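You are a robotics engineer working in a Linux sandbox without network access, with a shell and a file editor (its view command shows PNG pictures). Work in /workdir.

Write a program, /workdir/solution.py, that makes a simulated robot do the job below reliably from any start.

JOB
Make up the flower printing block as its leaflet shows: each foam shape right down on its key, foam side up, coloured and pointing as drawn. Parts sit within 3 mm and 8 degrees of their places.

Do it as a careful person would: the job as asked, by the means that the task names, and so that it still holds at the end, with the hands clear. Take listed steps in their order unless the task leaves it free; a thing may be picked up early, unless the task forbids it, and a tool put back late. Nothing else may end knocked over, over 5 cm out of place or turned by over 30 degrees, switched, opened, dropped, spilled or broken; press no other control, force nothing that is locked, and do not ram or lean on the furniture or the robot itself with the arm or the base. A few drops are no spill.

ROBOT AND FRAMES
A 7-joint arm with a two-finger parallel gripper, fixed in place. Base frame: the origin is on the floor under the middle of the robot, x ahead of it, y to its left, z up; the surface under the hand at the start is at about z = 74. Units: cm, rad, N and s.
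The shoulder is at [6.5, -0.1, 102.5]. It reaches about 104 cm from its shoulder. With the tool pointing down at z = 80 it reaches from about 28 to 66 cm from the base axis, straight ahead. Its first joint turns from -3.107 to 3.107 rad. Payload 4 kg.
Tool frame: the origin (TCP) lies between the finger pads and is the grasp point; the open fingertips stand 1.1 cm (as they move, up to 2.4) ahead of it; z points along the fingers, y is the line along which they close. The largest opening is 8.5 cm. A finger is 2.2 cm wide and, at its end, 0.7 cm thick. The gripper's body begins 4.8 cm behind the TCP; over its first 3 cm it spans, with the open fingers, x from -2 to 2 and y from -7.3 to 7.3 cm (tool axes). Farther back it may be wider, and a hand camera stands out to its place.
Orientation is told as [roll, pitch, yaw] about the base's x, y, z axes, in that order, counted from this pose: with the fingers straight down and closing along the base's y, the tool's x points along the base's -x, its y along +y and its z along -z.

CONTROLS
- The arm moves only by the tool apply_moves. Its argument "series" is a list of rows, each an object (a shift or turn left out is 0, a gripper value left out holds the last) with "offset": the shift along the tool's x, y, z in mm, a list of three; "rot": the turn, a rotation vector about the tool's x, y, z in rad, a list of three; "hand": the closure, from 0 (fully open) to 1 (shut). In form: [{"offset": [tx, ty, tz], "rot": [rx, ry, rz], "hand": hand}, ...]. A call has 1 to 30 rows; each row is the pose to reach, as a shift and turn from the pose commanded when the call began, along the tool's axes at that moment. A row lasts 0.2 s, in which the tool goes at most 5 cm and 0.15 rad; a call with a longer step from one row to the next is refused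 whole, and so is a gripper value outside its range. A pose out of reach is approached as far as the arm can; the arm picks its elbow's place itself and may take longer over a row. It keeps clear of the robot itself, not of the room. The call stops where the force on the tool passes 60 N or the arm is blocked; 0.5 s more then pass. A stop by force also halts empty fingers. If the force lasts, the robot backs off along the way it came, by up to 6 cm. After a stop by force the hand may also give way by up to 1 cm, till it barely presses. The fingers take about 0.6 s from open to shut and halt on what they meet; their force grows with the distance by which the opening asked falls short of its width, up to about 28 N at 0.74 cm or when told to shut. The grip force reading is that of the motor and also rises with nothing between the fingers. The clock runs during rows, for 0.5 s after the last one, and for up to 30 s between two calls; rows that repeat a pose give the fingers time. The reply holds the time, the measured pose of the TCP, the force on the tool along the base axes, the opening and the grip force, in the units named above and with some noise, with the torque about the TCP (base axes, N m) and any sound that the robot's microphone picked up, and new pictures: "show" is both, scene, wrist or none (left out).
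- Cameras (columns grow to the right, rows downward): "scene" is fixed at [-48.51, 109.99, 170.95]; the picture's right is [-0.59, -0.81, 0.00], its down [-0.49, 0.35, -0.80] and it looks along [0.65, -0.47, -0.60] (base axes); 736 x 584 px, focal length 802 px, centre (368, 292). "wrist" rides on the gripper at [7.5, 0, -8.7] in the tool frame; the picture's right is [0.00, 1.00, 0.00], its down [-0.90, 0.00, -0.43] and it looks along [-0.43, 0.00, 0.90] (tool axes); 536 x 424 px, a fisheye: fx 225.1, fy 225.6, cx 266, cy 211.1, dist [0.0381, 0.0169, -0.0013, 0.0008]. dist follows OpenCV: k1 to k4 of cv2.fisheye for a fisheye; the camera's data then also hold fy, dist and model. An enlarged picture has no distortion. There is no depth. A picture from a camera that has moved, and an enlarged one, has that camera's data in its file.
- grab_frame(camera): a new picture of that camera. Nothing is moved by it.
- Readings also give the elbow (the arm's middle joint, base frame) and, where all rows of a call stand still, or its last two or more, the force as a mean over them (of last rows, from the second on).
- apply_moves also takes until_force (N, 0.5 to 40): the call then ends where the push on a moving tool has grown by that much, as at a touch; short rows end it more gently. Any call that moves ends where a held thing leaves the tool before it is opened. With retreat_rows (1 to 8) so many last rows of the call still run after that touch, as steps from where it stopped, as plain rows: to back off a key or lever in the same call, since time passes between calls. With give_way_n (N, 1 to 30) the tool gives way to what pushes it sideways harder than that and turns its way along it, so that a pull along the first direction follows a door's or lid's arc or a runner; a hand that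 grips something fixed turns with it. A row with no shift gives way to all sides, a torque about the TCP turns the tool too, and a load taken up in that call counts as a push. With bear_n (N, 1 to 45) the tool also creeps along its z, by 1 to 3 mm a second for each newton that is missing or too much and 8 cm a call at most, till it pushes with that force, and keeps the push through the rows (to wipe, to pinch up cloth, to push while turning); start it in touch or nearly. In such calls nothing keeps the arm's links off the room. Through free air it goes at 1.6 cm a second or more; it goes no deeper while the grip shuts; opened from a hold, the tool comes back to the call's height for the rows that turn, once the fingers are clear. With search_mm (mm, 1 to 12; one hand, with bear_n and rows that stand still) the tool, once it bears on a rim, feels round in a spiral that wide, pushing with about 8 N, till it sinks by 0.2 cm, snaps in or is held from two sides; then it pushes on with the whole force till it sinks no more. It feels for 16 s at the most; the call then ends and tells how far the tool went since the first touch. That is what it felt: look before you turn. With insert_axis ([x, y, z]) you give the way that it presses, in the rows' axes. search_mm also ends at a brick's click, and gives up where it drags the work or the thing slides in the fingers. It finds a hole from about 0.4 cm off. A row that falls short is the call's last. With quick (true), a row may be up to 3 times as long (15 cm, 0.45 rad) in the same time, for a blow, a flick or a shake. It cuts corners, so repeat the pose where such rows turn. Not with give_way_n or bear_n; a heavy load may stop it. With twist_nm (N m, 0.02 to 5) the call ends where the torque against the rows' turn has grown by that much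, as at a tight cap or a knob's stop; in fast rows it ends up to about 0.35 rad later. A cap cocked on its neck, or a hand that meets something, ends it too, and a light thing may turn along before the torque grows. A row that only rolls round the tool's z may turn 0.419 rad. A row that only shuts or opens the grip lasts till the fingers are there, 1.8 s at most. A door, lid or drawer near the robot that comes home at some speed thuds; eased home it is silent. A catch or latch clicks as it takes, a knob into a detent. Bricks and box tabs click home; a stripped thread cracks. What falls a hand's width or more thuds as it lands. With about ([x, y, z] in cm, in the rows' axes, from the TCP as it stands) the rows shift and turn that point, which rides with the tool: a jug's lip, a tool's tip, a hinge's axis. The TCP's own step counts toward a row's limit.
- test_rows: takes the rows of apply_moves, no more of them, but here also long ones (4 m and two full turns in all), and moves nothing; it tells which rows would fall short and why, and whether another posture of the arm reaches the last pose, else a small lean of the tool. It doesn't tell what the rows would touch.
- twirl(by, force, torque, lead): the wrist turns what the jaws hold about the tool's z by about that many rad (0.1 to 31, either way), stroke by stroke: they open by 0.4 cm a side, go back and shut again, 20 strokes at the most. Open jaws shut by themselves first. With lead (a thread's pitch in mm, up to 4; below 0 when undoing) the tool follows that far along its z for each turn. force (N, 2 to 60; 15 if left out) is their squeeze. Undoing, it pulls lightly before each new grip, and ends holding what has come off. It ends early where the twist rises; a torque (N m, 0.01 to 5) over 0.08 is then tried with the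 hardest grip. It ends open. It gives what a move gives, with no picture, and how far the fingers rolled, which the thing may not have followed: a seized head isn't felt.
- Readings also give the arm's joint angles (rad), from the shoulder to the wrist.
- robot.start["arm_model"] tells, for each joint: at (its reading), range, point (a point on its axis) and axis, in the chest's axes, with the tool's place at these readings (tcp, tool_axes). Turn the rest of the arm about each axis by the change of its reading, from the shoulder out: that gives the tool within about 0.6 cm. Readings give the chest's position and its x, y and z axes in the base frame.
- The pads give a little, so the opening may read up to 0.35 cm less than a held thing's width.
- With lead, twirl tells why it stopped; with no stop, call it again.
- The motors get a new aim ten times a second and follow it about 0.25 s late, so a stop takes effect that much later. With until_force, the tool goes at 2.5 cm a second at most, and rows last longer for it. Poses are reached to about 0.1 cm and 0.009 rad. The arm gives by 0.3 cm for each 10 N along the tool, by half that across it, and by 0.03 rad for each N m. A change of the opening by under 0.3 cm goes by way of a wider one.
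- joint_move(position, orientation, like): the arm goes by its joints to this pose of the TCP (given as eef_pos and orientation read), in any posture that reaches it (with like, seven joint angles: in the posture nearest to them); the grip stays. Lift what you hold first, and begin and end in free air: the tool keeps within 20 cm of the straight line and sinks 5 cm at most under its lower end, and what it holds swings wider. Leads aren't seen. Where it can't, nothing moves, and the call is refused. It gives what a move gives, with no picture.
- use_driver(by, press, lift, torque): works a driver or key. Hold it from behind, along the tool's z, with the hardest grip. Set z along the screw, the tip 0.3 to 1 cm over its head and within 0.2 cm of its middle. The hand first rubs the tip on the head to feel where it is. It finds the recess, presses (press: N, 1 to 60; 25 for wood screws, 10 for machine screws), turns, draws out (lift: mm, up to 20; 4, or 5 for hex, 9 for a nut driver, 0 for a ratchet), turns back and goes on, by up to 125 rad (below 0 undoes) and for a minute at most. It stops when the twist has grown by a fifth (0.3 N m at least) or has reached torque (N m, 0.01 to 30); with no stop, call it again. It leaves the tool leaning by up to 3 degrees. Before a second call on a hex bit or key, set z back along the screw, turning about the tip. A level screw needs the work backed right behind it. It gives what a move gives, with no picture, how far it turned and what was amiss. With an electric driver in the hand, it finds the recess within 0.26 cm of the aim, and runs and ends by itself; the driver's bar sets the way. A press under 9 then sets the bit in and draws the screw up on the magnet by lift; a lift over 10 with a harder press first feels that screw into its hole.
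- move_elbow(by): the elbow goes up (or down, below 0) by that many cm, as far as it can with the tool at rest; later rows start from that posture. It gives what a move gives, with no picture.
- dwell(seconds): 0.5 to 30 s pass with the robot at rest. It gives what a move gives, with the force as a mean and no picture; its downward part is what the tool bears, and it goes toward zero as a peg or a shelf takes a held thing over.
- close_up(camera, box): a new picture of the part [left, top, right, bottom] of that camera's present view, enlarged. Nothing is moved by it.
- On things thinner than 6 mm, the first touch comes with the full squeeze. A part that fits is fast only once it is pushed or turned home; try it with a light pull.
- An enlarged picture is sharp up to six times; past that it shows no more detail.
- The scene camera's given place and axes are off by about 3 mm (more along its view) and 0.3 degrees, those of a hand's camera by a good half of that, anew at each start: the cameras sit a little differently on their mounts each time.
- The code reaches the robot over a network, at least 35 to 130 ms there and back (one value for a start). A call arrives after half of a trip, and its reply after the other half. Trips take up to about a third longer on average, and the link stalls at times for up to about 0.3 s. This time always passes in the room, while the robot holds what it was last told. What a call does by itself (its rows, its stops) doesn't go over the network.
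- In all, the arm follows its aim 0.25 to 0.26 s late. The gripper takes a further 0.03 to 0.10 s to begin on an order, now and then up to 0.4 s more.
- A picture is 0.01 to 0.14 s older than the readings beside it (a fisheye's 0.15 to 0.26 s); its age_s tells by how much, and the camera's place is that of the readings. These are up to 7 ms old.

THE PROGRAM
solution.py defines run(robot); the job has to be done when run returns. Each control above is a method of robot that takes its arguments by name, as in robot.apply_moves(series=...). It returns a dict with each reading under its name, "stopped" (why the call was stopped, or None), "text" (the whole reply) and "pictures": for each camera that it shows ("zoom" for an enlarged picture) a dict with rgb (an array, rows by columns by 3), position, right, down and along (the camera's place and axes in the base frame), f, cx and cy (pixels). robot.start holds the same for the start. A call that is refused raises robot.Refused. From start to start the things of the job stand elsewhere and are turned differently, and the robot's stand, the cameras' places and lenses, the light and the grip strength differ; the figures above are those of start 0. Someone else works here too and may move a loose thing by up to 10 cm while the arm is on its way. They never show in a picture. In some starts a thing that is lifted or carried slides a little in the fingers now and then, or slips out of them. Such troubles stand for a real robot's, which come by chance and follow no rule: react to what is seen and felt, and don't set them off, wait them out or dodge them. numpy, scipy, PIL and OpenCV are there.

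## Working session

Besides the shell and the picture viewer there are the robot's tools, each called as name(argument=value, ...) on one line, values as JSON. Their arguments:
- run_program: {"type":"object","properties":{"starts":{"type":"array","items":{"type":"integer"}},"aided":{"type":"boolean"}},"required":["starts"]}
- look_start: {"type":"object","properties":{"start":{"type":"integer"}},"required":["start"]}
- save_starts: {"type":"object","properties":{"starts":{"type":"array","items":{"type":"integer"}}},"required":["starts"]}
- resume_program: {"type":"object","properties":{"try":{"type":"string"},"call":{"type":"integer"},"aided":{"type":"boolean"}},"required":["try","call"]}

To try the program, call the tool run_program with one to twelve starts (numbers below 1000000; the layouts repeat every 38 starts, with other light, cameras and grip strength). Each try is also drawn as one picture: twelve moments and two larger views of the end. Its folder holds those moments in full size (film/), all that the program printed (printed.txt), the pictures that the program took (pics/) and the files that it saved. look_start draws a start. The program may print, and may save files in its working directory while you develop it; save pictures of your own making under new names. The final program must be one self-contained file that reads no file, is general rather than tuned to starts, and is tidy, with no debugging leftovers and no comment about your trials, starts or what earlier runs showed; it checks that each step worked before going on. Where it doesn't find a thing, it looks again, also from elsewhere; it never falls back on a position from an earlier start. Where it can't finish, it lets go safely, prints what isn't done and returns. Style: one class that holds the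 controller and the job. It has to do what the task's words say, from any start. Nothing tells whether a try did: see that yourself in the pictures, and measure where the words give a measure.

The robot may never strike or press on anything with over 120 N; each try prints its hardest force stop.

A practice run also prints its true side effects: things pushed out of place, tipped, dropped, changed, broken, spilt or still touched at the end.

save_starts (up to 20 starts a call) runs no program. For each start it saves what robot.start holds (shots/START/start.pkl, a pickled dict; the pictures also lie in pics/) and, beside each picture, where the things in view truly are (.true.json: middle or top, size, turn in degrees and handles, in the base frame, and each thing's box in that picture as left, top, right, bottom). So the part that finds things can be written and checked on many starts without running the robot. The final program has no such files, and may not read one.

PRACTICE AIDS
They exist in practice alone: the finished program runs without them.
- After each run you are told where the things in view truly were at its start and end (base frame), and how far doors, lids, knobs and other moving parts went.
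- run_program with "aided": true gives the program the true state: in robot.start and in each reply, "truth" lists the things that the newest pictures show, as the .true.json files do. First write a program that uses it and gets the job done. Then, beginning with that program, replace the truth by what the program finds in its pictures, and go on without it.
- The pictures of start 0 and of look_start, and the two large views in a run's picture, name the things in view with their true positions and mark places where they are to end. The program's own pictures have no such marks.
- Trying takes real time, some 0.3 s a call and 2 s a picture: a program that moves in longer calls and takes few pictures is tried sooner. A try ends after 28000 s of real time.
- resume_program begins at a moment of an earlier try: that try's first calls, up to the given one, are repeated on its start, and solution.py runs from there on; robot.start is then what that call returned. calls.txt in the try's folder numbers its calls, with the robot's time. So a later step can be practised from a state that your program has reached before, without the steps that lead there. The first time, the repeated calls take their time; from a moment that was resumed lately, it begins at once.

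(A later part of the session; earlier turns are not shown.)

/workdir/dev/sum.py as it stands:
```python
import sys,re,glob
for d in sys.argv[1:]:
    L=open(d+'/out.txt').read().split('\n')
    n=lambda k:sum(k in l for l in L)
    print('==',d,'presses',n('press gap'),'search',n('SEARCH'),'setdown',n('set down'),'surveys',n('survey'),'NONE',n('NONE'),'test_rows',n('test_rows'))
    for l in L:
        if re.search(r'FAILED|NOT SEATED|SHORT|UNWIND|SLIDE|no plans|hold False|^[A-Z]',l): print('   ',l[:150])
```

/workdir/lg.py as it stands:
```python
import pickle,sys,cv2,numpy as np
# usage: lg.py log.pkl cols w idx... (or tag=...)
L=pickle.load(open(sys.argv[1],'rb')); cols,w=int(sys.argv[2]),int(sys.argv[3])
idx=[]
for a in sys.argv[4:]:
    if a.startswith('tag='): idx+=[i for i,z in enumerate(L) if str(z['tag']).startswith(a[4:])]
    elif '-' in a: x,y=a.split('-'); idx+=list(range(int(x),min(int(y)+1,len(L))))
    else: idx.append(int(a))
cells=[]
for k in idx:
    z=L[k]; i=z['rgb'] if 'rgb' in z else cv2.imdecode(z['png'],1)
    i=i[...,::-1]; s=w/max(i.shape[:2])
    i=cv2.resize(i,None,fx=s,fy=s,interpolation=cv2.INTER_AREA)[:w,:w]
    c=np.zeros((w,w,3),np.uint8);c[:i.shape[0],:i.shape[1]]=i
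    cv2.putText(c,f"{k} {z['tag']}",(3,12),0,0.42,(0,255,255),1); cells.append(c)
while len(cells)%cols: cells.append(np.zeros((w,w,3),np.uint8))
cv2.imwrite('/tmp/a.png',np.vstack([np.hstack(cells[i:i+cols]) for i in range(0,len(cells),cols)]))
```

run_program(starts=[61,65,53,55,56,64,41,43,44,54,57,58])

```text
start 61: the program ran to its end; ended at 783 s after 539 calls; force stops 0; side effects: none; picture: runs/028_start61/film.png
truly, at the start (base frame, cm): flower centre middle [37.3, 42.6, 75.3], turned 63.0 degrees; pink petal middle [40.3, -13.6, 75.5], turned -128.0 degrees; purple petal middle [58.8, 32.2, 75.5], turned 38.0 degrees; pink petal middle [30.1, 16.0, 74.6], turned -123.0 degrees; purple petal middle [28.5, 8.6, 74.6], turned 134.0 degrees; pink petal middle [46.0, 35.6, 75.5], turned -104.0 degrees; purple petal middle [30.0, -10.4, 74.6], turned 88.0 degrees; flower stem middle [29.2, -0.4, 75.1], turned 167.0 degrees; leaf shape middle [34.0, 30.5, 75.5], turned 166.0 degrees; leaf shape middle [51.3, -7.8, 75.5], turned 109.0 degrees; pot shape middle [43.5, -4.0, 75.5], turned -85.0 degrees; raindrop shape middle [31.9, 38.8, 75.5], turned 96.0 degrees; raindrop shape middle [64.9, -5.9, 74.8], turned 81.0 degrees; printing block middle [47.5, 12.0, 76.0], turned -90.0 degrees; work board middle [47.5, 12.0, 74.8], turned -90.0 degrees; yellow t-shirt middle [45.0, -28.4, 77.2], its own corners (two of the hem, then the upper outer ends) [[41.8, -26.2, 74.1], [41.8, -28.1, 74.3], [46.6, -37.4, 74.1], [38.6, -22.2, 74.6]], the middle of its top edge [56.2, -25.0, 74.4], 21% lying open
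truly, at the end (base frame, cm): flower centre middle [52.3, 12.1, 77.1], turned 90.0 degrees; pink petal middle [56.4, 14.5, 77.1], turned 30.0 degrees; purple petal middle [56.4, 9.8, 77.1], turned -30.0 degrees; pink petal middle [48.1, 14.5, 77.1], turned 150.0 degrees; purple petal middle [52.2, 16.9, 77.1], turned 90.0 degrees; pink petal middle [52.3, 7.3, 77.1], turned -90.0 degrees; purple petal middle [48.1, 9.7, 77.1], turned -150.0 degrees; flower stem middle [42.7, 12.1, 77.1], turned -179.0 degrees; leaf shape middle [42.3, 7.4, 77.1], turned 120.0 degrees; leaf shape middle [42.2, 16.7, 77.1], turned 60.0 degrees; pot shape middle [37.2, 12.0, 77.1], turned -90.0 degrees; raindrop shape middle [57.8, 19.1, 77.1], turned -180.0 degrees; raindrop shape middle [57.9, 5.1, 77.1], turned -179.0 degrees; printing block middle [47.5, 12.1, 76.0], turned -90.0 degrees; work board middle [47.5, 12.0, 74.8], turned -90.0 degrees; yellow t-shirt middle [45.0, -28.4, 77.2], its own corners (two of the hem, then the upper outer ends) [[41.8, -26.2, 74.1], [41.8, -28.1, 74.3], [46.6, -37.4, 74.1], [38.6, -22.2, 74.6]], the middle of its top edge [56.2, -25.0, 74.4], 21% lying open
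All shapes are on their keys.
[783s c539] END [1.68 1.27 1.06]

start 65: the program ran to its end; ended at 860 s after 606 calls; force stops 0; side effects: none; picture: runs/028_start65/film.png
truly, at the start (base frame, cm): flower centre middle [24.5, 70.2, 75.5], turned -37.0 degrees; pink petal middle [53.3, 37.9, 75.5], turned -32.0 degrees; purple petal middle [7.6, 42.8, 75.3], turned -131.0 degrees; pink petal middle [13.5, 65.7, 75.5], turned -21.0 degrees; purple petal middle [37.0, 13.6, 74.6], turned 36.0 degrees; pink petal middle [-8.9, 56.7, 74.6], turned -113.0 degrees; purple petal middle [43.0, 46.5, 75.5], turned -7.0 degrees; flower stem middle [18.0, 30.4, 75.1], turned -94.0 degrees; leaf shape middle [0.8, 47.1, 74.6], turned -28.0 degrees; leaf shape middle [46.1, 37.8, 75.5], turned 131.0 degrees; pot shape middle [33.6, 35.0, 75.5], turned -40.0 degrees; raindrop shape middle [-0.1, 55.1, 75.5], turned 106.0 degrees; raindrop shape middle [40.7, 58.1, 74.8], turned -28.0 degrees; yellow t-shirt middle [51.9, 18.8, 77.2], its own corners (two of the hem, then the upper outer ends) [[48.1, 18.1, 74.1], [49.5, 16.7, 74.3], [59.4, 13.5, 74.1], [43.0, 18.6, 74.6]], the middle of its top edge [57.4, 29.1, 74.4], 21% lying open
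truly, at the end (base frame, cm): flower centre middle [28.5, 52.7, 77.1], turned -45.0 degrees; pink petal middle [29.7, 57.3, 77.1], turned 75.0 degrees; purple petal middle [25.1, 56.1, 77.1], turned 135.0 degrees; pink petal middle [31.8, 49.3, 77.1], turned -45.0 degrees; purple petal middle [27.2, 48.1, 77.1], turned -105.0 degrees; pink petal middle [23.8, 51.5, 77.1], turned -165.0 degrees; purple petal middle [33.1, 53.9, 77.1], turned 15.0 degrees; flower stem middle [21.7, 45.9, 77.1], turned -135.0 degrees; leaf shape middle [18.1, 48.9, 77.1], turned -75.0 degrees; leaf shape middle [24.7, 42.4, 77.1], turned 165.0 degrees; pot shape middle [17.8, 42.0, 77.1], turned -45.0 degrees; raindrop shape middle [27.5, 61.6, 77.1], turned -135.0 degrees; raindrop shape middle [37.4, 51.7, 77.1], turned -135.0 degrees; printing block middle [25.1, 49.3, 76.0], turned -45.0 degrees; work board middle [25.2, 49.3, 74.8], turned -45.0 degrees; yellow t-shirt middle [51.9, 18.8, 77.2], its own corners (two of the hem, then the upper outer ends) [[48.1, 18.1, 74.1], [49.5, 16.7, 74.3], [59.4, 13.5, 74.1], [43.0, 18.6, 74.6]], the middle of its top edge [57.4, 29.1, 74.4], 21% lying open
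Trying again: the purple petal is no longer where it was.
Trying again: the shape slipped out of the fingers.
All shapes are on their keys.
[860s c606] END [1.39 1.24 0.91]

start 53: the program ran to its end; ended at 779 s after 537 calls; force stops 0; side effects: none; picture: runs/028_start53/film.png
truly, at the start (base frame, cm): flower centre middle [7.2, 48.4, 74.6], turned -1.0 degrees; pink petal middle [61.8, 43.1, 75.2], turned 142.0 degrees; purple petal middle [24.3, 30.7, 74.6], turned -127.0 degrees; pink petal middle [27.8, 69.9, 75.5], turned -35.0 degrees; purple petal middle [31.4, 27.5, 75.5], turned -44.0 degrees; pink petal middle [31.3, 61.0, 75.5], turned -87.0 degrees; purple petal middle [48.2, 10.1, 74.6], turned -108.0 degrees; flower stem middle [36.1, 20.1, 74.7], turned -42.0 degrees; leaf shape middle [13.8, 42.9, 75.1], turned 95.0 degrees; leaf shape middle [58.8, 35.6, 75.5], turned -49.0 degrees; pot shape middle [40.9, 26.8, 75.5], turned 83.0 degrees; raindrop shape middle [0.8, 60.1, 74.6], turned -139.0 degrees; raindrop shape middle [56.5, 48.4, 75.3], turned -25.0 degrees; printing block middle [35.7, 45.6, 76.0], turned -45.0 degrees; work board middle [35.7, 45.6, 74.8], turned -45.0 degrees; orange t-shirt middle [2.2, 72.0, 77.2], its own corners (two of the hem, then the upper outer ends) [[6.0, 72.8, 74.1], [4.6, 74.2, 74.3], [-5.3, 77.3, 74.1], [11.1, 72.2, 74.6]], the middle of its top edge [-3.3, 61.8, 74.4], 21% lying open
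truly, at the end (base frame, cm): flower centre middle [38.9, 49.0, 77.1], turned 135.0 degrees; pink petal middle [34.3, 47.7, 77.1], turned -165.0 degrees; purple petal middle [35.6, 52.4, 77.1], turned 135.0 degrees; pink petal middle [40.2, 53.6, 77.1], turned 75.0 degrees; purple petal middle [43.6, 50.2, 77.1], turned 15.0 degrees; pink petal middle [42.3, 45.6, 77.1], turned -45.0 degrees; purple petal middle [37.7, 44.4, 77.1], turned -105.0 degrees; flower stem middle [32.2, 42.2, 77.1], turned 45.0 degrees; leaf shape middle [28.6, 45.2, 77.1], turned 105.0 degrees; leaf shape middle [35.1, 38.6, 77.1], turned -15.0 degrees; pot shape middle [28.3, 38.3, 77.1], turned -45.0 degrees; raindrop shape middle [47.9, 48.0, 77.1], turned -135.0 degrees; raindrop shape middle [38.0, 57.9, 77.1], turned -135.0 degrees; printing block middle [35.6, 45.6, 76.0], turned -45.0 degrees; work board middle [35.7, 45.6, 74.8], turned -45.0 degrees; yellow t-shirt middle [62.5, 15.3, 77.2], its own corners (two of the hem, then the upper outer ends) [[58.7, 14.5, 74.1], [60.1, 13.2, 74.3], [70.0, 10.0, 74.1], [53.6, 15.1, 74.6]], the middle of its top edge [68.0, 25.5, 74.4], 21% lying open
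All shapes are on their keys.
[779s c537] END [1.33 1.08 1.2 ]

start 55: the program ran to its end; ended at 945 s after 643 calls; force stops 0; side effects: foam rain11 on the floor; picture: runs/028_start55/film.png
truly, at the start (base frame, cm): flower centre middle [67.8, 2.5, 74.6], turned 3.0 degrees; pink petal middle [69.4, -21.0, 74.6], turned 9.0 degrees; purple petal middle [53.0, 10.9, 75.5], turned -40.0 degrees; pink petal middle [30.2, 3.1, 74.6], turned 103.0 degrees; purple petal middle [29.4, -30.0, 74.6], turned 41.0 degrees; pink petal middle [50.4, 25.5, 75.5], turned -22.0 degrees; purple petal middle [51.5, -19.0, 75.5], turned -45.0 degrees; flower stem middle [29.0, -20.3, 74.7], turned -74.0 degrees; leaf shape middle [35.4, 14.8, 75.5], turned -9.0 degrees; leaf shape middle [54.9, -32.3, 75.5], turned -155.0 degrees; pot shape middle [42.7, -20.9, 75.5], turned -40.0 degrees; raindrop shape middle [31.1, 23.5, 75.4], turned 160.0 degrees; raindrop shape middle [64.4, -9.5, 75.2], turned 50.0 degrees; printing block middle [47.5, -3.0, 76.0], turned -90.0 degrees; work board middle [47.5, -3.0, 74.8], turned -90.0 degrees
truly, at the end (base frame, cm): flower centre middle [52.2, -2.9, 77.1], turned -91.0 degrees; pink petal middle [48.0, -0.5, 77.1], turned 149.0 degrees; purple petal middle [56.3, -5.3, 77.1], turned -29.0 degrees; pink petal middle [52.1, -7.7, 77.1], turned -90.0 degrees; purple petal middle [48.0, -5.3, 77.1], turned -151.0 degrees; pink petal middle [56.3, -0.6, 77.1], turned 30.0 degrees; purple petal middle [52.2, 1.9, 77.1], turned 90.0 degrees; flower stem middle [42.6, -2.8, 77.1], turned 0.0 degrees; leaf shape middle [42.2, -7.5, 77.1], turned -61.0 degrees; leaf shape middle [42.2, 1.7, 77.1], turned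 -120.0 degrees; pot shape middle [37.1, -2.8, 77.1], turned -90.0 degrees; raindrop shape middle [57.8, 4.1, 77.1], turned 180.0 degrees; printing block middle [47.4, -2.9, 76.0], turned -90.0 degrees; work board middle [47.4, -2.8, 74.8], turned -90.0 degrees; yellow t-shirt middle [45.0, -43.4, 77.2], its own corners (two of the hem, then the upper outer ends) [[41.8, -41.2, 74.1], [41.8, -43.1, 74.3], [46.6, -52.4, 74.1], [38.6, -37.2, 74.6]], the middle of its top edge [56.2, -40.0, 74.4], 21% lying open
Trying again: the shape slipped out of the fingers.
No loose raindrop is to be seen.
No loose raindrop is to be seen.
Not done: raindrop
[945s c643] END [1.74 1.7  1.02]

start 56: the program ran to its end; ended at 685 s after 476 calls; force stops 0; side effects: none; picture: runs/028_start56/film.png
truly, at the start (base frame, cm): flower centre middle [22.0, 67.5, 75.5], turned 93.0 degrees; pink petal middle [26.6, 26.8, 74.6], turned 62.0 degrees; purple petal middle [9.0, 66.2, 75.5], turned 41.0 degrees; pink petal middle [2.9, 64.0, 75.2], turned -32.0 degrees; purple petal middle [38.7, 15.6, 74.6], turned 91.0 degrees; pink petal middle [39.3, 67.5, 75.0], turned -54.0 degrees; purple petal middle [21.2, 31.1, 74.6], turned -28.0 degrees; flower stem middle [46.2, 22.6, 75.5], turned 179.0 degrees; leaf shape middle [14.7, 38.2, 74.6], turned -80.0 degrees; leaf shape middle [59.8, 36.3, 75.5], turned -26.0 degrees; pot shape middle [40.0, 37.0, 75.5], turned 104.0 degrees; raindrop shape middle [6.4, 47.8, 74.6], turned -124.0 degrees; raindrop shape middle [51.7, 47.5, 75.5], turned -36.0 degrees; printing block middle [32.2, 49.1, 76.0], turned -45.0 degrees; work board middle [32.2, 49.1, 74.8], turned -45.0 degrees
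truly, at the end (base frame, cm): flower centre middle [35.5, 52.5, 77.1], turned 135.0 degrees; pink petal middle [38.9, 49.2, 77.1], turned -45.0 degrees; purple petal middle [32.1, 56.0, 77.1], turned 135.0 degrees; pink petal middle [36.7, 57.2, 77.1], turned 75.0 degrees; purple petal middle [34.3, 47.9, 77.1], turned -105.0 degrees; pink petal middle [30.8, 51.3, 77.1], turned -165.0 degrees; purple petal middle [40.1, 53.8, 77.1], turned 15.0 degrees; flower stem middle [28.7, 45.8, 77.1], turned -135.0 degrees; leaf shape middle [25.1, 48.8, 77.1], turned -75.0 degrees; leaf shape middle [31.6, 42.3, 77.1], turned -15.0 degrees; pot shape middle [24.8, 41.9, 77.1], turned -45.0 degrees; raindrop shape middle [44.4, 51.6, 77.1], turned -135.0 degrees; raindrop shape middle [34.5, 61.5, 77.1], turned -135.0 degrees; printing block middle [32.1, 49.2, 76.0], turned -45.0 degrees; work board middle [32.2, 49.2, 74.8], turned -45.0 degrees; yellow t-shirt middle [59.0, 18.8, 77.2], its own corners (two of the hem, then the upper outer ends) [[55.2, 18.1, 74.1], [56.5, 16.7, 74.3], [66.5, 13.5, 74.1], [50.1, 18.6, 74.6]], the middle of its top edge [64.5, 29.1, 74.4], 21% lying open
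All shapes are on their keys.
[685s c476] END [0.77 0.74 0.93]

start 64: the program ran to its end; ended at 733 s after 514 calls; force stops 0; side effects: none; picture: runs/028_start64/film.png
truly, at the start (base frame, cm): flower centre middle [32.3, 54.5, 75.5], turned -48.0 degrees; pink petal middle [36.0, 14.1, 75.2], turned -83.0 degrees; purple petal middle [49.7, 49.0, 75.0], turned -36.0 degrees; pink petal middle [17.5, 28.0, 74.6], turned 130.0 degrees; purple petal middle [49.0, 12.9, 75.5], turned 81.0 degrees; pink petal middle [28.8, 48.9, 75.5], turned -118.0 degrees; purple petal middle [61.0, 27.4, 75.5], turned 60.0 degrees; flower stem middle [62.3, 33.3, 75.5], turned -39.0 degrees; leaf shape middle [12.8, 35.3, 74.6], turned 26.0 degrees; leaf shape middle [51.3, 20.6, 75.5], turned -71.0 degrees; pot shape middle [44.2, 24.4, 75.5], turned -40.0 degrees; raindrop shape middle [2.9, 49.7, 75.2], turned 147.0 degrees; raindrop shape middle [50.7, 34.4, 75.5], turned 140.0 degrees; orange t-shirt middle [2.2, 65.0, 77.2], its own corners (two of the hem, then the upper outer ends) [[6.0, 65.7, 74.1], [4.6, 67.1, 74.3], [-5.3, 70.3, 74.1], [11.1, 65.1, 74.6]], the middle of its top edge [-3.3, 54.7, 74.4], 21% lying open; printing block middle [35.7, 38.5, 76.0], turned -45.0 degrees; work board middle [35.7, 38.5, 74.8], turned -45.0 degrees
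truly, at the end (base frame, cm): flower centre middle [39.0, 42.0, 77.1], turned -45.0 degrees; pink petal middle [34.4, 40.7, 77.1], turned -163.0 degrees; purple petal middle [37.8, 37.3, 77.1], turned -105.0 degrees; pink petal middle [40.2, 46.6, 77.1], turned 75.0 degrees; purple petal middle [35.6, 45.3, 77.1], turned 135.0 degrees; pink petal middle [42.4, 38.6, 77.1], turned -45.0 degrees; purple petal middle [43.6, 43.2, 77.1], turned 15.0 degrees; flower stem middle [32.2, 35.1, 77.1], turned -135.0 degrees; leaf shape middle [28.7, 38.1, 77.1], turned -75.0 degrees; leaf shape middle [35.2, 31.6, 77.1], turned -14.0 degrees; pot shape middle [28.4, 31.2, 77.1], turned -45.0 degrees; raindrop shape middle [47.9, 41.0, 77.1], turned -135.0 degrees; raindrop shape middle [38.0, 50.9, 77.1], turned -135.0 degrees; printing block middle [35.6, 38.5, 76.0], turned -45.0 degrees; work board middle [35.7, 38.5, 74.8], turned -45.0 degrees; yellow t-shirt middle [62.5, 8.2, 77.2], its own corners (two of the hem, then the upper outer ends) [[58.7, 7.5, 74.1], [60.1, 6.1, 74.3], [70.0, 2.9, 74.1], [53.6, 8.0, 74.6]], the middle of its top edge [68.0, 18.5, 74.4], 21% lying open
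All shapes are on their keys.
[732s c514] END [1.31 1.17 0.93]

start 41: the program ran to its end; ended at 659 s after 458 calls; force stops 0; side effects: none; picture: runs/028_start41/film.png
truly, at the start (base frame, cm): flower centre middle [31.3, 64.7, 75.5], turned -56.0 degrees; pink petal middle [58.6, 54.1, 74.6], turned 127.0 degrees; purple petal middle [21.6, 57.3, 75.5], turned 117.0 degrees; pink petal middle [41.9, 32.2, 75.5], turned -149.0 degrees; purple petal middle [46.3, 10.7, 74.6], turned 161.0 degrees; pink petal middle [12.3, 58.8, 75.5], turned 115.0 degrees; purple petal middle [62.4, 34.7, 75.5], turned -56.0 degrees; flower stem middle [22.1, 32.3, 74.6], turned 110.0 degrees; leaf shape middle [15.8, 40.6, 75.2], turned -110.0 degrees; leaf shape middle [53.7, 33.6, 75.5], turned 101.0 degrees; pot shape middle [46.7, 37.1, 75.5], turned -134.0 degrees; raindrop shape middle [7.2, 50.4, 75.2], turned -57.0 degrees; raindrop shape middle [57.6, 45.5, 75.5], turned -108.0 degrees; orange t-shirt middle [2.2, 72.0, 77.2], its own corners (two of the hem, then the upper outer ends) [[6.0, 72.8, 74.1], [4.6, 74.2, 74.3], [-5.3, 77.3, 74.1], [11.1, 72.2, 74.6]], the middle of its top edge [-3.3, 61.8, 74.4], 21% lying open; printing block middle [35.7, 45.6, 76.0], turned -45.0 degrees; work board middle [35.7, 45.6, 74.8], turned -45.0 degrees
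truly, at the end (base frame, cm): flower centre middle [39.2, 49.0, 77.1], turned -45.0 degrees; pink petal middle [34.6, 47.8, 77.1], turned -165.0 degrees; purple petal middle [43.8, 50.3, 77.1], turned 16.0 degrees; pink petal middle [42.6, 45.6, 77.1], turned -45.0 degrees; purple petal middle [38.0, 44.4, 77.1], turned -105.0 degrees; pink petal middle [40.4, 53.7, 77.1], turned 75.0 degrees; purple petal middle [35.8, 52.4, 77.1], turned 135.0 degrees; flower stem middle [32.4, 42.2, 77.1], turned -135.0 degrees; leaf shape middle [28.9, 45.2, 77.1], turned 105.0 degrees; leaf shape middle [35.4, 38.7, 77.1], turned 165.0 degrees; pot shape middle [28.6, 38.3, 77.1], turned -45.0 degrees; raindrop shape middle [48.1, 48.1, 77.1], turned -135.0 degrees; raindrop shape middle [38.2, 58.0, 77.1], turned -135.0 degrees; printing block middle [35.8, 45.6, 76.0], turned -45.0 degrees; work board middle [35.7, 45.6, 74.8], turned -45.0 degrees
All shapes are on their keys.
[658s c458] END [1.1  1.42 0.95]

start 43: the program ran to its end; ended at 799 s after 549 calls; force stops 0; side effects: none; picture: runs/028_start43/film.png
truly, at the start (base frame, cm): flower centre middle [55.7, 56.7, 74.6], turned -29.0 degrees; pink petal middle [61.0, 39.1, 75.5], turned 62.0 degrees; purple petal middle [33.2, 67.5, 75.5], turned 48.0 degrees; pink petal middle [27.3, 64.5, 75.5], turned -95.0 degrees; purple petal middle [26.7, 29.7, 75.1], turned 95.0 degrees; pink petal middle [18.0, 60.0, 75.5], turned 101.0 degrees; purple petal middle [39.3, 16.7, 75.0], turned 91.0 degrees; flower stem middle [50.3, 20.6, 75.5], turned 126.0 degrees; leaf shape middle [15.4, 39.2, 74.6], turned 113.0 degrees; leaf shape middle [59.7, 30.5, 75.5], turned 104.0 degrees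; pot shape middle [44.2, 31.5, 75.5], turned -40.0 degrees; raindrop shape middle [8.1, 54.2, 75.5], turned 73.0 degrees; raindrop shape middle [52.1, 44.0, 75.5], turned 103.0 degrees; printing block middle [35.7, 45.6, 76.0], turned -45.0 degrees; work board middle [35.7, 45.6, 74.8], turned -45.0 degrees
truly, at the end (base frame, cm): flower centre middle [39.2, 49.1, 77.1], turned 136.0 degrees; pink petal middle [34.6, 47.8, 77.1], turned -165.0 degrees; purple petal middle [43.9, 50.3, 77.1], turned 15.0 degrees; pink petal middle [42.6, 45.6, 77.1], turned -45.0 degrees; purple petal middle [35.9, 52.4, 77.1], turned 135.0 degrees; pink petal middle [40.5, 53.6, 77.1], turned 75.0 degrees; purple petal middle [37.9, 44.4, 77.1], turned -105.0 degrees; flower stem middle [32.4, 42.3, 77.1], turned 44.0 degrees; leaf shape middle [28.9, 45.3, 77.1], turned 105.0 degrees; leaf shape middle [35.4, 38.7, 77.1], turned 166.0 degrees; pot shape middle [28.5, 38.4, 77.1], turned -45.0 degrees; raindrop shape middle [48.1, 48.0, 77.1], turned -135.0 degrees; raindrop shape middle [38.3, 58.0, 77.1], turned -135.0 degrees; printing block middle [35.8, 45.7, 76.0], turned -45.0 degrees; work board middle [35.7, 45.6, 74.8], turned -45.0 degrees
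All shapes are on their keys.
[799s c549] END [0.86 0.9  1.06]

start 44: the program ran to its end; ended at 683 s after 488 calls; force stops 0; side effects: none; picture: runs/028_start44/film.png
truly, at the start (base frame, cm): flower centre middle [17.0, 51.8, 75.5], turned 128.0 degrees; pink petal middle [54.3, 9.7, 75.2], turned 169.0 degrees; purple petal middle [20.2, 46.3, 75.5], turned 159.0 degrees; pink petal middle [27.0, 63.2, 75.5], turned -67.0 degrees; purple petal middle [51.8, 16.3, 75.5], turned 57.0 degrees; pink petal middle [46.9, 60.7, 75.5], turned 37.0 degrees; purple petal middle [35.7, 26.2, 74.6], turned 173.0 degrees; flower stem middle [46.3, 19.9, 75.5], turned 143.0 degrees; leaf shape middle [26.3, 38.5, 75.2], turned 144.0 degrees; leaf shape middle [66.8, 32.5, 75.5], turned -123.0 degrees; pot shape middle [57.2, 26.4, 75.5], turned 151.0 degrees; raindrop shape middle [28.1, 47.2, 75.5], turned 126.0 degrees; raindrop shape middle [66.3, 40.7, 75.5], turned -58.0 degrees; orange t-shirt middle [12.8, 68.5, 77.2], its own corners (two of the hem, then the upper outer ends) [[16.6, 69.3, 74.1], [15.2, 70.6, 74.3], [5.3, 73.8, 74.1], [21.7, 68.7, 74.6]], the middle of its top edge [7.3, 58.2, 74.4], 21% lying open
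truly, at the end (base frame, cm): flower centre middle [49.8, 45.5, 77.1], turned 134.0 degrees; pink petal middle [45.1, 44.3, 77.1], turned -165.0 degrees; purple petal middle [46.4, 48.9, 77.1], turned 135.0 degrees; pink petal middle [51.0, 50.2, 77.1], turned 75.0 degrees; purple petal middle [54.4, 46.8, 77.1], turned 15.0 degrees; pink petal middle [53.1, 42.2, 77.1], turned -45.0 degrees; purple petal middle [48.5, 40.9, 77.1], turned -105.0 degrees; flower stem middle [43.0, 38.8, 77.1], turned -135.0 degrees; leaf shape middle [39.5, 41.7, 77.1], turned 105.0 degrees; leaf shape middle [45.9, 35.3, 77.1], turned 165.0 degrees; pot shape middle [39.0, 34.9, 77.1], turned -45.0 degrees; raindrop shape middle [48.8, 54.5, 77.1], turned -136.0 degrees; raindrop shape middle [58.7, 44.6, 77.1], turned -135.0 degrees; printing block middle [46.4, 42.2, 76.0], turned -45.0 degrees; work board middle [46.3, 42.1, 74.8], turned -45.0 degrees
Trying again: the stem is no longer where it was.
All shapes are on their keys.
[682s c488] END [0.9  0.84 0.96]

start 54: the program ran to its end; ended at 919 s after 654 calls; force stops 0; side effects: none; picture: runs/028_start54/film.png
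truly, at the start (base frame, cm): flower centre middle [6.2, 55.1, 75.5], turned -38.0 degrees; pink petal middle [21.9, 31.3, 74.6], turned -105.0 degrees; purple petal middle [29.3, 69.1, 75.5], turned 62.0 degrees; pink petal middle [13.0, 64.6, 75.5], turned 15.0 degrees; purple petal middle [46.0, 30.6, 75.5], turned -132.0 degrees; pink petal middle [15.9, 41.5, 75.1], turned -35.0 degrees; purple petal middle [31.5, 26.7, 75.5], turned -138.0 degrees; flower stem middle [61.1, 39.5, 75.5], turned -127.0 degrees; leaf shape middle [15.3, 54.4, 75.5], turned 33.0 degrees; leaf shape middle [51.3, 28.7, 75.5], turned -109.0 degrees; pot shape middle [40.7, 35.0, 75.5], turned -40.0 degrees; raindrop shape middle [4.1, 62.4, 75.5], turned -70.0 degrees; raindrop shape middle [42.1, 41.4, 75.5], turned 5.0 degrees; yellow t-shirt middle [59.0, 18.8, 77.2], its own corners (two of the hem, then the upper outer ends) [[55.2, 18.1, 74.1], [56.5, 16.7, 74.3], [66.5, 13.5, 74.1], [50.1, 18.6, 74.6]], the middle of its top edge [64.5, 29.1, 74.4], 21% lying open; printing block middle [32.2, 49.1, 76.0], turned -45.0 degrees; work board middle [32.2, 49.1, 74.8], turned -45.0 degrees
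truly, at the end (base frame, cm): flower centre middle [35.5, 52.6, 77.1], turned -45.0 degrees; pink petal middle [36.7, 57.2, 77.1], turned 75.0 degrees; purple petal middle [40.1, 53.8, 77.1], turned 14.0 degrees; pink petal middle [38.9, 49.2, 77.1], turned -45.0 degrees; purple petal middle [32.1, 55.9, 77.1], turned 135.0 degrees; pink petal middle [30.8, 51.3, 77.1], turned -165.0 degrees; purple petal middle [34.2, 47.9, 77.1], turned -104.0 degrees; flower stem middle [28.6, 45.8, 77.1], turned -135.0 degrees; leaf shape middle [31.6, 42.2, 77.1], turned -15.0 degrees; leaf shape middle [25.1, 48.7, 77.1], turned -76.0 degrees; pot shape middle [24.7, 41.9, 77.1], turned -45.0 degrees; raindrop shape middle [44.3, 51.6, 77.1], turned -135.0 degrees; raindrop shape middle [34.5, 61.5, 77.1], turned -135.0 degrees; printing block middle [32.1, 49.2, 76.0], turned -45.0 degrees; work board middle [32.2, 49.2, 74.8], turned -45.0 degrees; yellow t-shirt middle [59.0, 19.0, 77.1], its own corners (two of the hem, then the upper outer ends) [[55.2, 18.1, 74.1], [56.5, 16.7, 74.3], [66.5, 13.5, 74.1], [50.1, 18.6, 74.6]], the middle of its top edge [64.6, 29.2, 74.4], 21% lying open
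Trying again: the shape slipped out of the fingers.
No loose purple petal is to be seen.
Trying again: the pink petal is no longer where it was.
All shapes are on their keys.
[919s c654] END [2.57 1.28 1.49]

start 57: the program ran to its end; ended at 740 s after 525 calls; force stops 0; side effects: none; picture: runs/028_start57/film.png
truly, at the start (base frame, cm): flower centre middle [37.6, 15.1, 75.5], turned -160.0 degrees; pink petal middle [33.8, -10.7, 75.5], turned 147.0 degrees; purple petal middle [45.0, 17.6, 75.5], turned 77.0 degrees; pink petal middle [59.6, 16.9, 75.5], turned 8.0 degrees; purple petal middle [30.1, -28.9, 75.1], turned 41.0 degrees; pink petal middle [56.7, 25.7, 75.5], turned -32.0 degrees; purple petal middle [52.4, -19.4, 75.5], turned 31.0 degrees; flower stem middle [27.0, -11.2, 74.6], turned 94.0 degrees; leaf shape middle [30.4, 19.2, 75.3], turned -172.0 degrees; leaf shape middle [55.9, -26.5, 75.5], turned 93.0 degrees; pot shape middle [46.9, -11.4, 75.5], turned 153.0 degrees; raindrop shape middle [41.8, 32.6, 75.3], turned 160.0 degrees; raindrop shape middle [75.3, -6.1, 74.6], turned -133.0 degrees; yellow t-shirt middle [45.0, -38.4, 77.2], its own corners (two of the hem, then the upper outer ends) [[41.8, -36.2, 74.1], [41.8, -38.2, 74.3], [46.6, -47.4, 74.1], [38.6, -32.2, 74.6]], the middle of its top edge [56.1, -35.0, 74.4], 21% lying open
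truly, at the end (base frame, cm): flower centre middle [52.2, 2.1, 77.1], turned 90.0 degrees; pink petal middle [48.1, 4.5, 77.1], turned 150.0 degrees; purple petal middle [56.4, -0.3, 77.1], turned -30.0 degrees; pink petal middle [52.2, -2.7, 77.1], turned -90.0 degrees; purple petal middle [48.1, -0.3, 77.1], turned -149.0 degrees; pink petal middle [56.4, 4.5, 77.1], turned 30.0 degrees; purple petal middle [52.2, 6.9, 77.1], turned 90.0 degrees; flower stem middle [42.6, 2.0, 77.1], turned -180.0 degrees; leaf shape middle [42.2, 6.6, 77.1], turned 60.0 degrees; leaf shape middle [42.3, -2.5, 77.1], turned 120.0 degrees; pot shape middle [37.1, 2.0, 77.1], turned -90.0 degrees; raindrop shape middle [57.9, -4.9, 77.1], turned -180.0 degrees; raindrop shape middle [57.8, 9.1, 77.1], turned -179.0 degrees; printing block middle [47.4, 2.1, 76.0], turned -90.0 degrees; work board middle [47.5, 2.0, 74.8], turned -90.0 degrees; yellow t-shirt middle [45.0, -38.4, 77.2], its own corners (two of the hem, then the upper outer ends) [[41.8, -36.2, 74.1], [41.8, -38.2, 74.3], [46.6, -47.4, 74.1], [38.6, -32.2, 74.6]], the middle of its top edge [56.1, -35.0, 74.4], 21% lying open
Trying again: the shape slipped out of the fingers.
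Trying again: the pink petal is no longer where it was.
All shapes are on their keys.
[740s c525] END [1.27 1.45 1.17]

start 58: the program ran to its end; ended at 743 s after 490 calls; force stops 0; side effects: none; picture: runs/028_start58/film.png
truly, at the start (base frame, cm): flower centre middle [59.2, 31.5, 75.5], turned 143.0 degrees; pink petal middle [33.5, -10.2, 75.5], turned -5.0 degrees; purple petal middle [30.4, 23.5, 75.2], turned 134.0 degrees; pink petal middle [50.4, 37.6, 75.4], turned 75.0 degrees; purple petal middle [29.9, -20.7, 75.2], turned -152.0 degrees; pink petal middle [58.7, 21.7, 75.5], turned 94.0 degrees; purple petal middle [49.3, -6.2, 75.5], turned 27.0 degrees; flower stem middle [54.7, -22.7, 75.5], turned -10.0 degrees; leaf shape middle [29.4, 16.7, 74.6], turned -102.0 degrees; leaf shape middle [54.3, -13.1, 75.5], turned -162.0 degrees; pot shape middle [43.5, -9.0, 75.5], turned -85.0 degrees; raindrop shape middle [41.9, 30.9, 75.5], turned -74.0 degrees; raindrop shape middle [62.1, -10.5, 75.5], turned 101.0 degrees; printing block middle [47.5, 7.0, 76.0], turned -90.0 degrees; work board middle [47.5, 7.0, 74.8], turned -90.0 degrees; yellow t-shirt middle [45.0, -33.4, 77.2], its own corners (two of the hem, then the upper outer ends) [[41.8, -31.2, 74.1], [41.8, -33.1, 74.3], [46.6, -42.4, 74.1], [38.6, -27.2, 74.6]], the middle of its top edge [56.2, -30.0, 74.4], 21% lying open
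truly, at the end (base frame, cm): flower centre middle [52.4, 7.1, 77.1], turned -90.0 degrees; pink petal middle [52.4, 2.3, 77.1], turned -90.0 degrees; purple petal middle [52.4, 11.9, 77.1], turned 90.0 degrees; pink petal middle [48.3, 9.5, 77.1], turned 150.0 degrees; purple petal middle [48.3, 4.7, 77.1], turned -151.0 degrees; pink petal middle [56.5, 9.5, 77.1], turned 30.0 degrees; purple petal middle [56.5, 4.8, 77.1], turned -30.0 degrees; flower stem middle [42.8, 7.1, 77.1], turned 0.0 degrees; leaf shape middle [42.4, 11.7, 77.1], turned -120.0 degrees; leaf shape middle [42.4, 2.5, 77.1], turned -60.0 degrees; pot shape middle [37.3, 7.1, 77.1], turned -90.0 degrees; raindrop shape middle [58.0, 0.1, 77.1], turned -179.0 degrees; raindrop shape middle [58.0, 14.1, 77.1], turned -180.0 degrees; printing block middle [47.6, 7.1, 76.0], turned -90.0 degrees; work board middle [47.5, 7.0, 74.8], turned -90.0 degrees
All shapes are on their keys.
[743s c490] END [1.65 0.82 1.03]
```

```bash
cd /workdir && python dev/sum.py runs/028_* | grep -v "All shapes" | cut -c1-130; grep -B9 -A4 "slipped" runs/028_start55/out.txt | cut -c1-170; echo; grep -B4 -A22 "slipped" runs/028_start54/out.txt | cut -c1-250
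```

```text
== runs/028_start41 presses 14 search 0 setdown 3 surveys 1 NONE 0 test_rows 0
== runs/028_start43 presses 34 search 2 setdown 4 surveys 1 NONE 0 test_rows 0
    [122s c77]   NOT SEATED centre
    [601s c405]   CHECK FAILED leaf [0.469, -0.046, 0.454, 0.034, 0.047] pic 113
== runs/028_start44 presses 15 search 3 setdown 3 surveys 1 NONE 0 test_rows 0
    Trying again: the stem is no longer where it was.
== runs/028_start53 presses 22 search 1 setdown 5 surveys 2 NONE 2 test_rows 0
== runs/028_start54 presses 14 search 1 setdown 3 surveys 5 NONE 8 test_rows 0
    Trying again: the shape slipped out of the fingers.
    No loose purple petal is to be seen.
    Trying again: the pink petal is no longer where it was.
    [487s c347]   CHECK FAILED unseen purple petal pic 130
       SHORT: ['out of reach, approached as far as the arm can: row 4 (row 4: joint 4, 6 at its end (1 is at the shoulder); short 
    [547s c390]   UNWIND from [ 1.84  1.84  2.57  2.53 -1.28  2.05  0.72]
    [586s c414]   UNWIND from [ 2.03  1.45  1.12  2.08 -0.   -0.04 -1.31]
== runs/028_start55 presses 17 search 2 setdown 5 surveys 8 NONE 3 test_rows 0
    Trying again: the shape slipped out of the fingers.
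    [770s c513]   UNWIND from [-1.2   0.55 -1.74  2.38  0.53  0.61  1.42]
    No loose raindrop is to be seen.
    [853s c574]   CHECK FAILED unseen raindrop pic 185
    No loose raindrop is to be seen.
    [929s c630]   CHECK FAILED unseen raindrop pic 213
    Not done: raindrop
== runs/028_start56 presses 16 search 2 setdown 3 surveys 1 NONE 0 test_rows 1
== runs/028_start57 presses 18 search 0 setdown 4 surveys 1 NONE 0 test_rows 0
    Trying again: the shape slipped out of the fingers.
    Trying again: the pink petal is no longer where it was.
== runs/028_start58 presses 21 search 1 setdown 4 surveys 1 NONE 0 test_rows 0
    [5s c3]   UNWIND from [ 2.45 -0.75  1.65  1.47  0.74  1.59  2.  ]
== runs/028_start61 presses 15 search 5 setdown 6 surveys 1 NONE 0 test_rows 0
    [5s c3]   UNWIND from [ 2.6  -0.75  1.68  1.44  0.75  1.6   2.02]
== runs/028_start64 presses 14 search 1 setdown 5 surveys 1 NONE 0 test_rows 0
== runs/028_start65 presses 14 search 1 setdown 7 surveys 1 NONE 0 test_rows 9
    Trying again: the purple petal is no longer where it was.
    Trying again: the shape slipped out of the fingers.
[692s c462]   set down, lean 12
[700s c470] inspect raindrop [17.1 10.1 -1. ] tilt 0 flat True match 0.98 pic 145 
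[715s c479]   hold True [ 0.07 -0.    0.  ] [-0.   0.4 -0.6] pic 150 
[721s c481]   press gap -0.03 [0.05 0.04] [-1.4  2.4  3.4]
[732s c490]   block moved [-0.14 -0.01] -0.23
[732s c490]   check raindrop [-0.01, 0.094, -0.091, -0.003, 0.009] pic 151
[742s c496] inspect raindrop [-26.4 -16.4  -1.1] tilt 29 flat False match 0.97 pic 154 
[742s c496]   plan n81 cost 3.77 w 2.17 open 3.6 direct False lean 37 cpu 1.1
[747s c499]   confirm tilt 29 flat False match 0.97 
Trying again: the shape slipped out of the fingers.
[770s c513]   UNWIND from [-1.2   0.55 -1.74  2.38  0.53  0.61  1.42]
[782s c522]   unwound [ 0.45  0.3  -0.01  1.45  0.    1.38 -0.  ]
[801s c536] survey (0,) leaf [0, -7] 2.9; stem [0, -7] 1.9; stem [-5, -5] 2.6; stem [4, -5] 2.8
[818s c548] survey (1,) cent [38, 6] 2.2; leaf [0, -5] 2.8; pink [6, 5] 1.9; stem [-5, -5] 2.7; stem [6, -5] 2.9

[181s c127] inspect purple petal [ 15.4 -16.3  -1. ] tilt 24 flat False match 0.96 pic 45 
[181s c127]   plan n47 cost 3.18 w 2.56 open 4.0 direct False lean 16 cpu 0.5
[188s c130]   confirm tilt 23 flat False match 0.96 
[194s c135]   hold True [ 0.03 -0.   -0.  ] [ 0.1 -0.7  0. ] pic 49 
Trying again: the shape slipped out of the fingers.
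[212s c148]   block moved [-0.02  0.11] -0.05
[227s c160] survey (0,) leaf [-16, -8] 0.1; leaf [28, -1] 0.1; pink [-24, -2] 0.1; pink [6, -20] 0.2; pink [-6, -17] 0.4; pot [16, -4] 0.1; rain [13, 2] 0.1; rain [-29, -11] 0.2; stem [27, 14] 0.3; stem [-16, -8] 2.3
[242s c172] inspect purple petal NONE at [-40.6 -10.8] pic 61 (np.float64(0.43), 125, array([-38.8,  -2.3,   4.6]))
[258s c184] survey (1,) leaf [-16, -8] 0.1; leaf [28, -1] 0.1; leaf [27, 13] 0.6; pink [-24, -3] 0.1; pink [5, -20] 0.2; pink [-6, -17] 0.4; pot [16, -4] 0.1; rain [13, 2] 0.1; rain [-29, -11] 0.2; stem [27, 14] 0.2; stem [-16, -8] 2.4
[274s c196] survey (2,) leaf [-15, -8] 0.1; leaf [28, -1] 0.1; pink [-24, -2] 0.1; pink [6, -20] 0.2; pink [-5, -17] 0.3; pot [16, -4] 0.1; pot [-35, 1] 2.4; purp [1, 8] 2.6; rain [13, 2] 0.2; rain [-29, -11] 0.2; stem [27, 14] 0.2; stem [-15, -8] 2.
[282s c202] inspect purple petal NONE at [1.2 7.6] pic 79 None
[292s c210] inspect purple petal NONE at [-43.7   1.8] pic 82 (np.float64(0.26), 126, array([-38.7,  -2.4,   3. ]))
[300s c216] inspect purple petal NONE at [-44.9  -9.8] pic 86 None
[308s c224] inspect purple petal NONE at [-42.7  -4. ] pic 89 (np.float64(0.37), 97, array([-38.3,  -2.6,   1.7]))
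No loose purple petal is to be seen.
[317s c230] inspect pink petal [-24.4  -2.8  -1. ] tilt 0 flat True match 0.98 pic 93 
Trying again: the pink petal is no longer where it was.
[328s c239]   block moved [ 0.   -0.09] 0.1
[336s c245] inspect pink petal [-19.4 -10.4  -1. ] tilt 0 flat True match 0.97 pic 99 
[336s c245]   plan n6 cost 1.03 w 2.56 open 4.0 direct True lean 0 cpu 0.1
[348s c254]   hold True [ 0.02 -0.01  0.  ] [0.  0.3 0.9] pic 103 
[354s c256]   press gap -0.00 [0.04 0.04] [-0.9 -2.5  4.3]
[365s c265]   check pink petal [-0.047, 0.046, -0.02, 0.005, 0.009] pic 104
[373s c271] inspect pink petal [  5.4 -19.9  -1.9] tilt 0 flat True match 0.98 pic 107 
[373s c271]   plan n28 cost 1.46 w 2.56 open 4.0 direct True lean 8 cpu 0.3
[392s c280]   hold True [-0.   -0.01  0.  ] [ 0.1  0.1 -0.2] pic 111 
[398s c282]   press gap -0.05 [-0.02  0.02] [ 0.2 -0.7  3.5]
```

```bash
cd /workdir && sed -n 496,506p runs/028_start55/calls.txt | cut -c1-200; python lg.py runs/028_start55/log.pkl 4 400 154-161; cp /tmp/a.png /tmp/b.png; grep -A18 "CHECK FAILED unseen purple" runs/028_start54/out.txt | cut -c1-420 | grep -v " check "; python lg.py runs/028_start54/log.pkl 4 400 49-54 57 58; python -c "
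import cv2,numpy as np
cv2.imwrite('/tmp/a.png',np.vstack([cv2.imread('/tmp/b.png'),cv2.imread('/tmp/a.png')]))"
```

```text
496 741.6 s close_up
497 743.5 s test_rows
498 747.1 s apply_moves
499 747.2 s close_up
500 748.3 s apply_moves
501 750.3 s apply_moves
502 751.8 s apply_moves
503 754.6 s apply_moves
504 755.6 s apply_moves
505 757.2 s apply_moves
506 760.6 s apply_moves
[487s c347]   CHECK FAILED unseen purple petal pic 130
[494s c353] inspect purple petal NONE at [2.4 0.6] pic 133 None
[504s c361] inspect purple petal NONE at [-6.6  4.8] pic 137 None
[520s c373] survey (0,) leaf [-16, -8] 0.1; leaf [28, -1] 0.1; pot [16, -4] 0.1; purp [-6, 4] 2.3; rain [13, 2] 0.1; rain [-29, -11] 0.2; stem [27, 14] 0.3; stem [-16, -8] 2.3
[528s c379] inspect purple petal NONE at [-6.5  3.9] pic 146 None
   SHORT: ['out of reach, approached as far as the arm can: row 4 (row 4: joint 4, 6 at its end (1 is at the shoulder); short by 1.1 cm and 0.105 rad)'] [26.01, 25.75, 84.5] [-0.063, 0.471, -3.014] [1.845, 1.84, 2.566, 2.534, -1.281, 2.047, 0.717]
[547s c389] inspect purple petal [ 19.1 -12.1  -0.9] tilt 177 flat False match 0.67 pic 149 
[547s c389]   plan n228 cost 10.14 w 2.56 open 4.0 direct False lean 35 cpu 3.1
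[547s c390]   UNWIND from [ 1.84  1.84  2.57  2.53 -1.28  2.05  0.72]
[565s c399]   unwound [ 0.9   0.3  -0.02  1.45  0.    1.38 -0.  ]
[568s c401]   confirm tilt 178 flat False match 0.67 
[574s c406]   hold True [-0.11 -0.02 -0.  ] [-0.   0.1  1.7] pic 155 
[577s c408]   bare True [21.   2.5] pic 156
[586s c414]   set down, lean 64
[586s c414]   UNWIND from [ 2.03  1.45  1.12  2.08 -0.   -0.04 -1.31]
[597s c423]   unwound [ 0.77  0.3   0.01  1.45 -0.01  1.38  0.  ]
```

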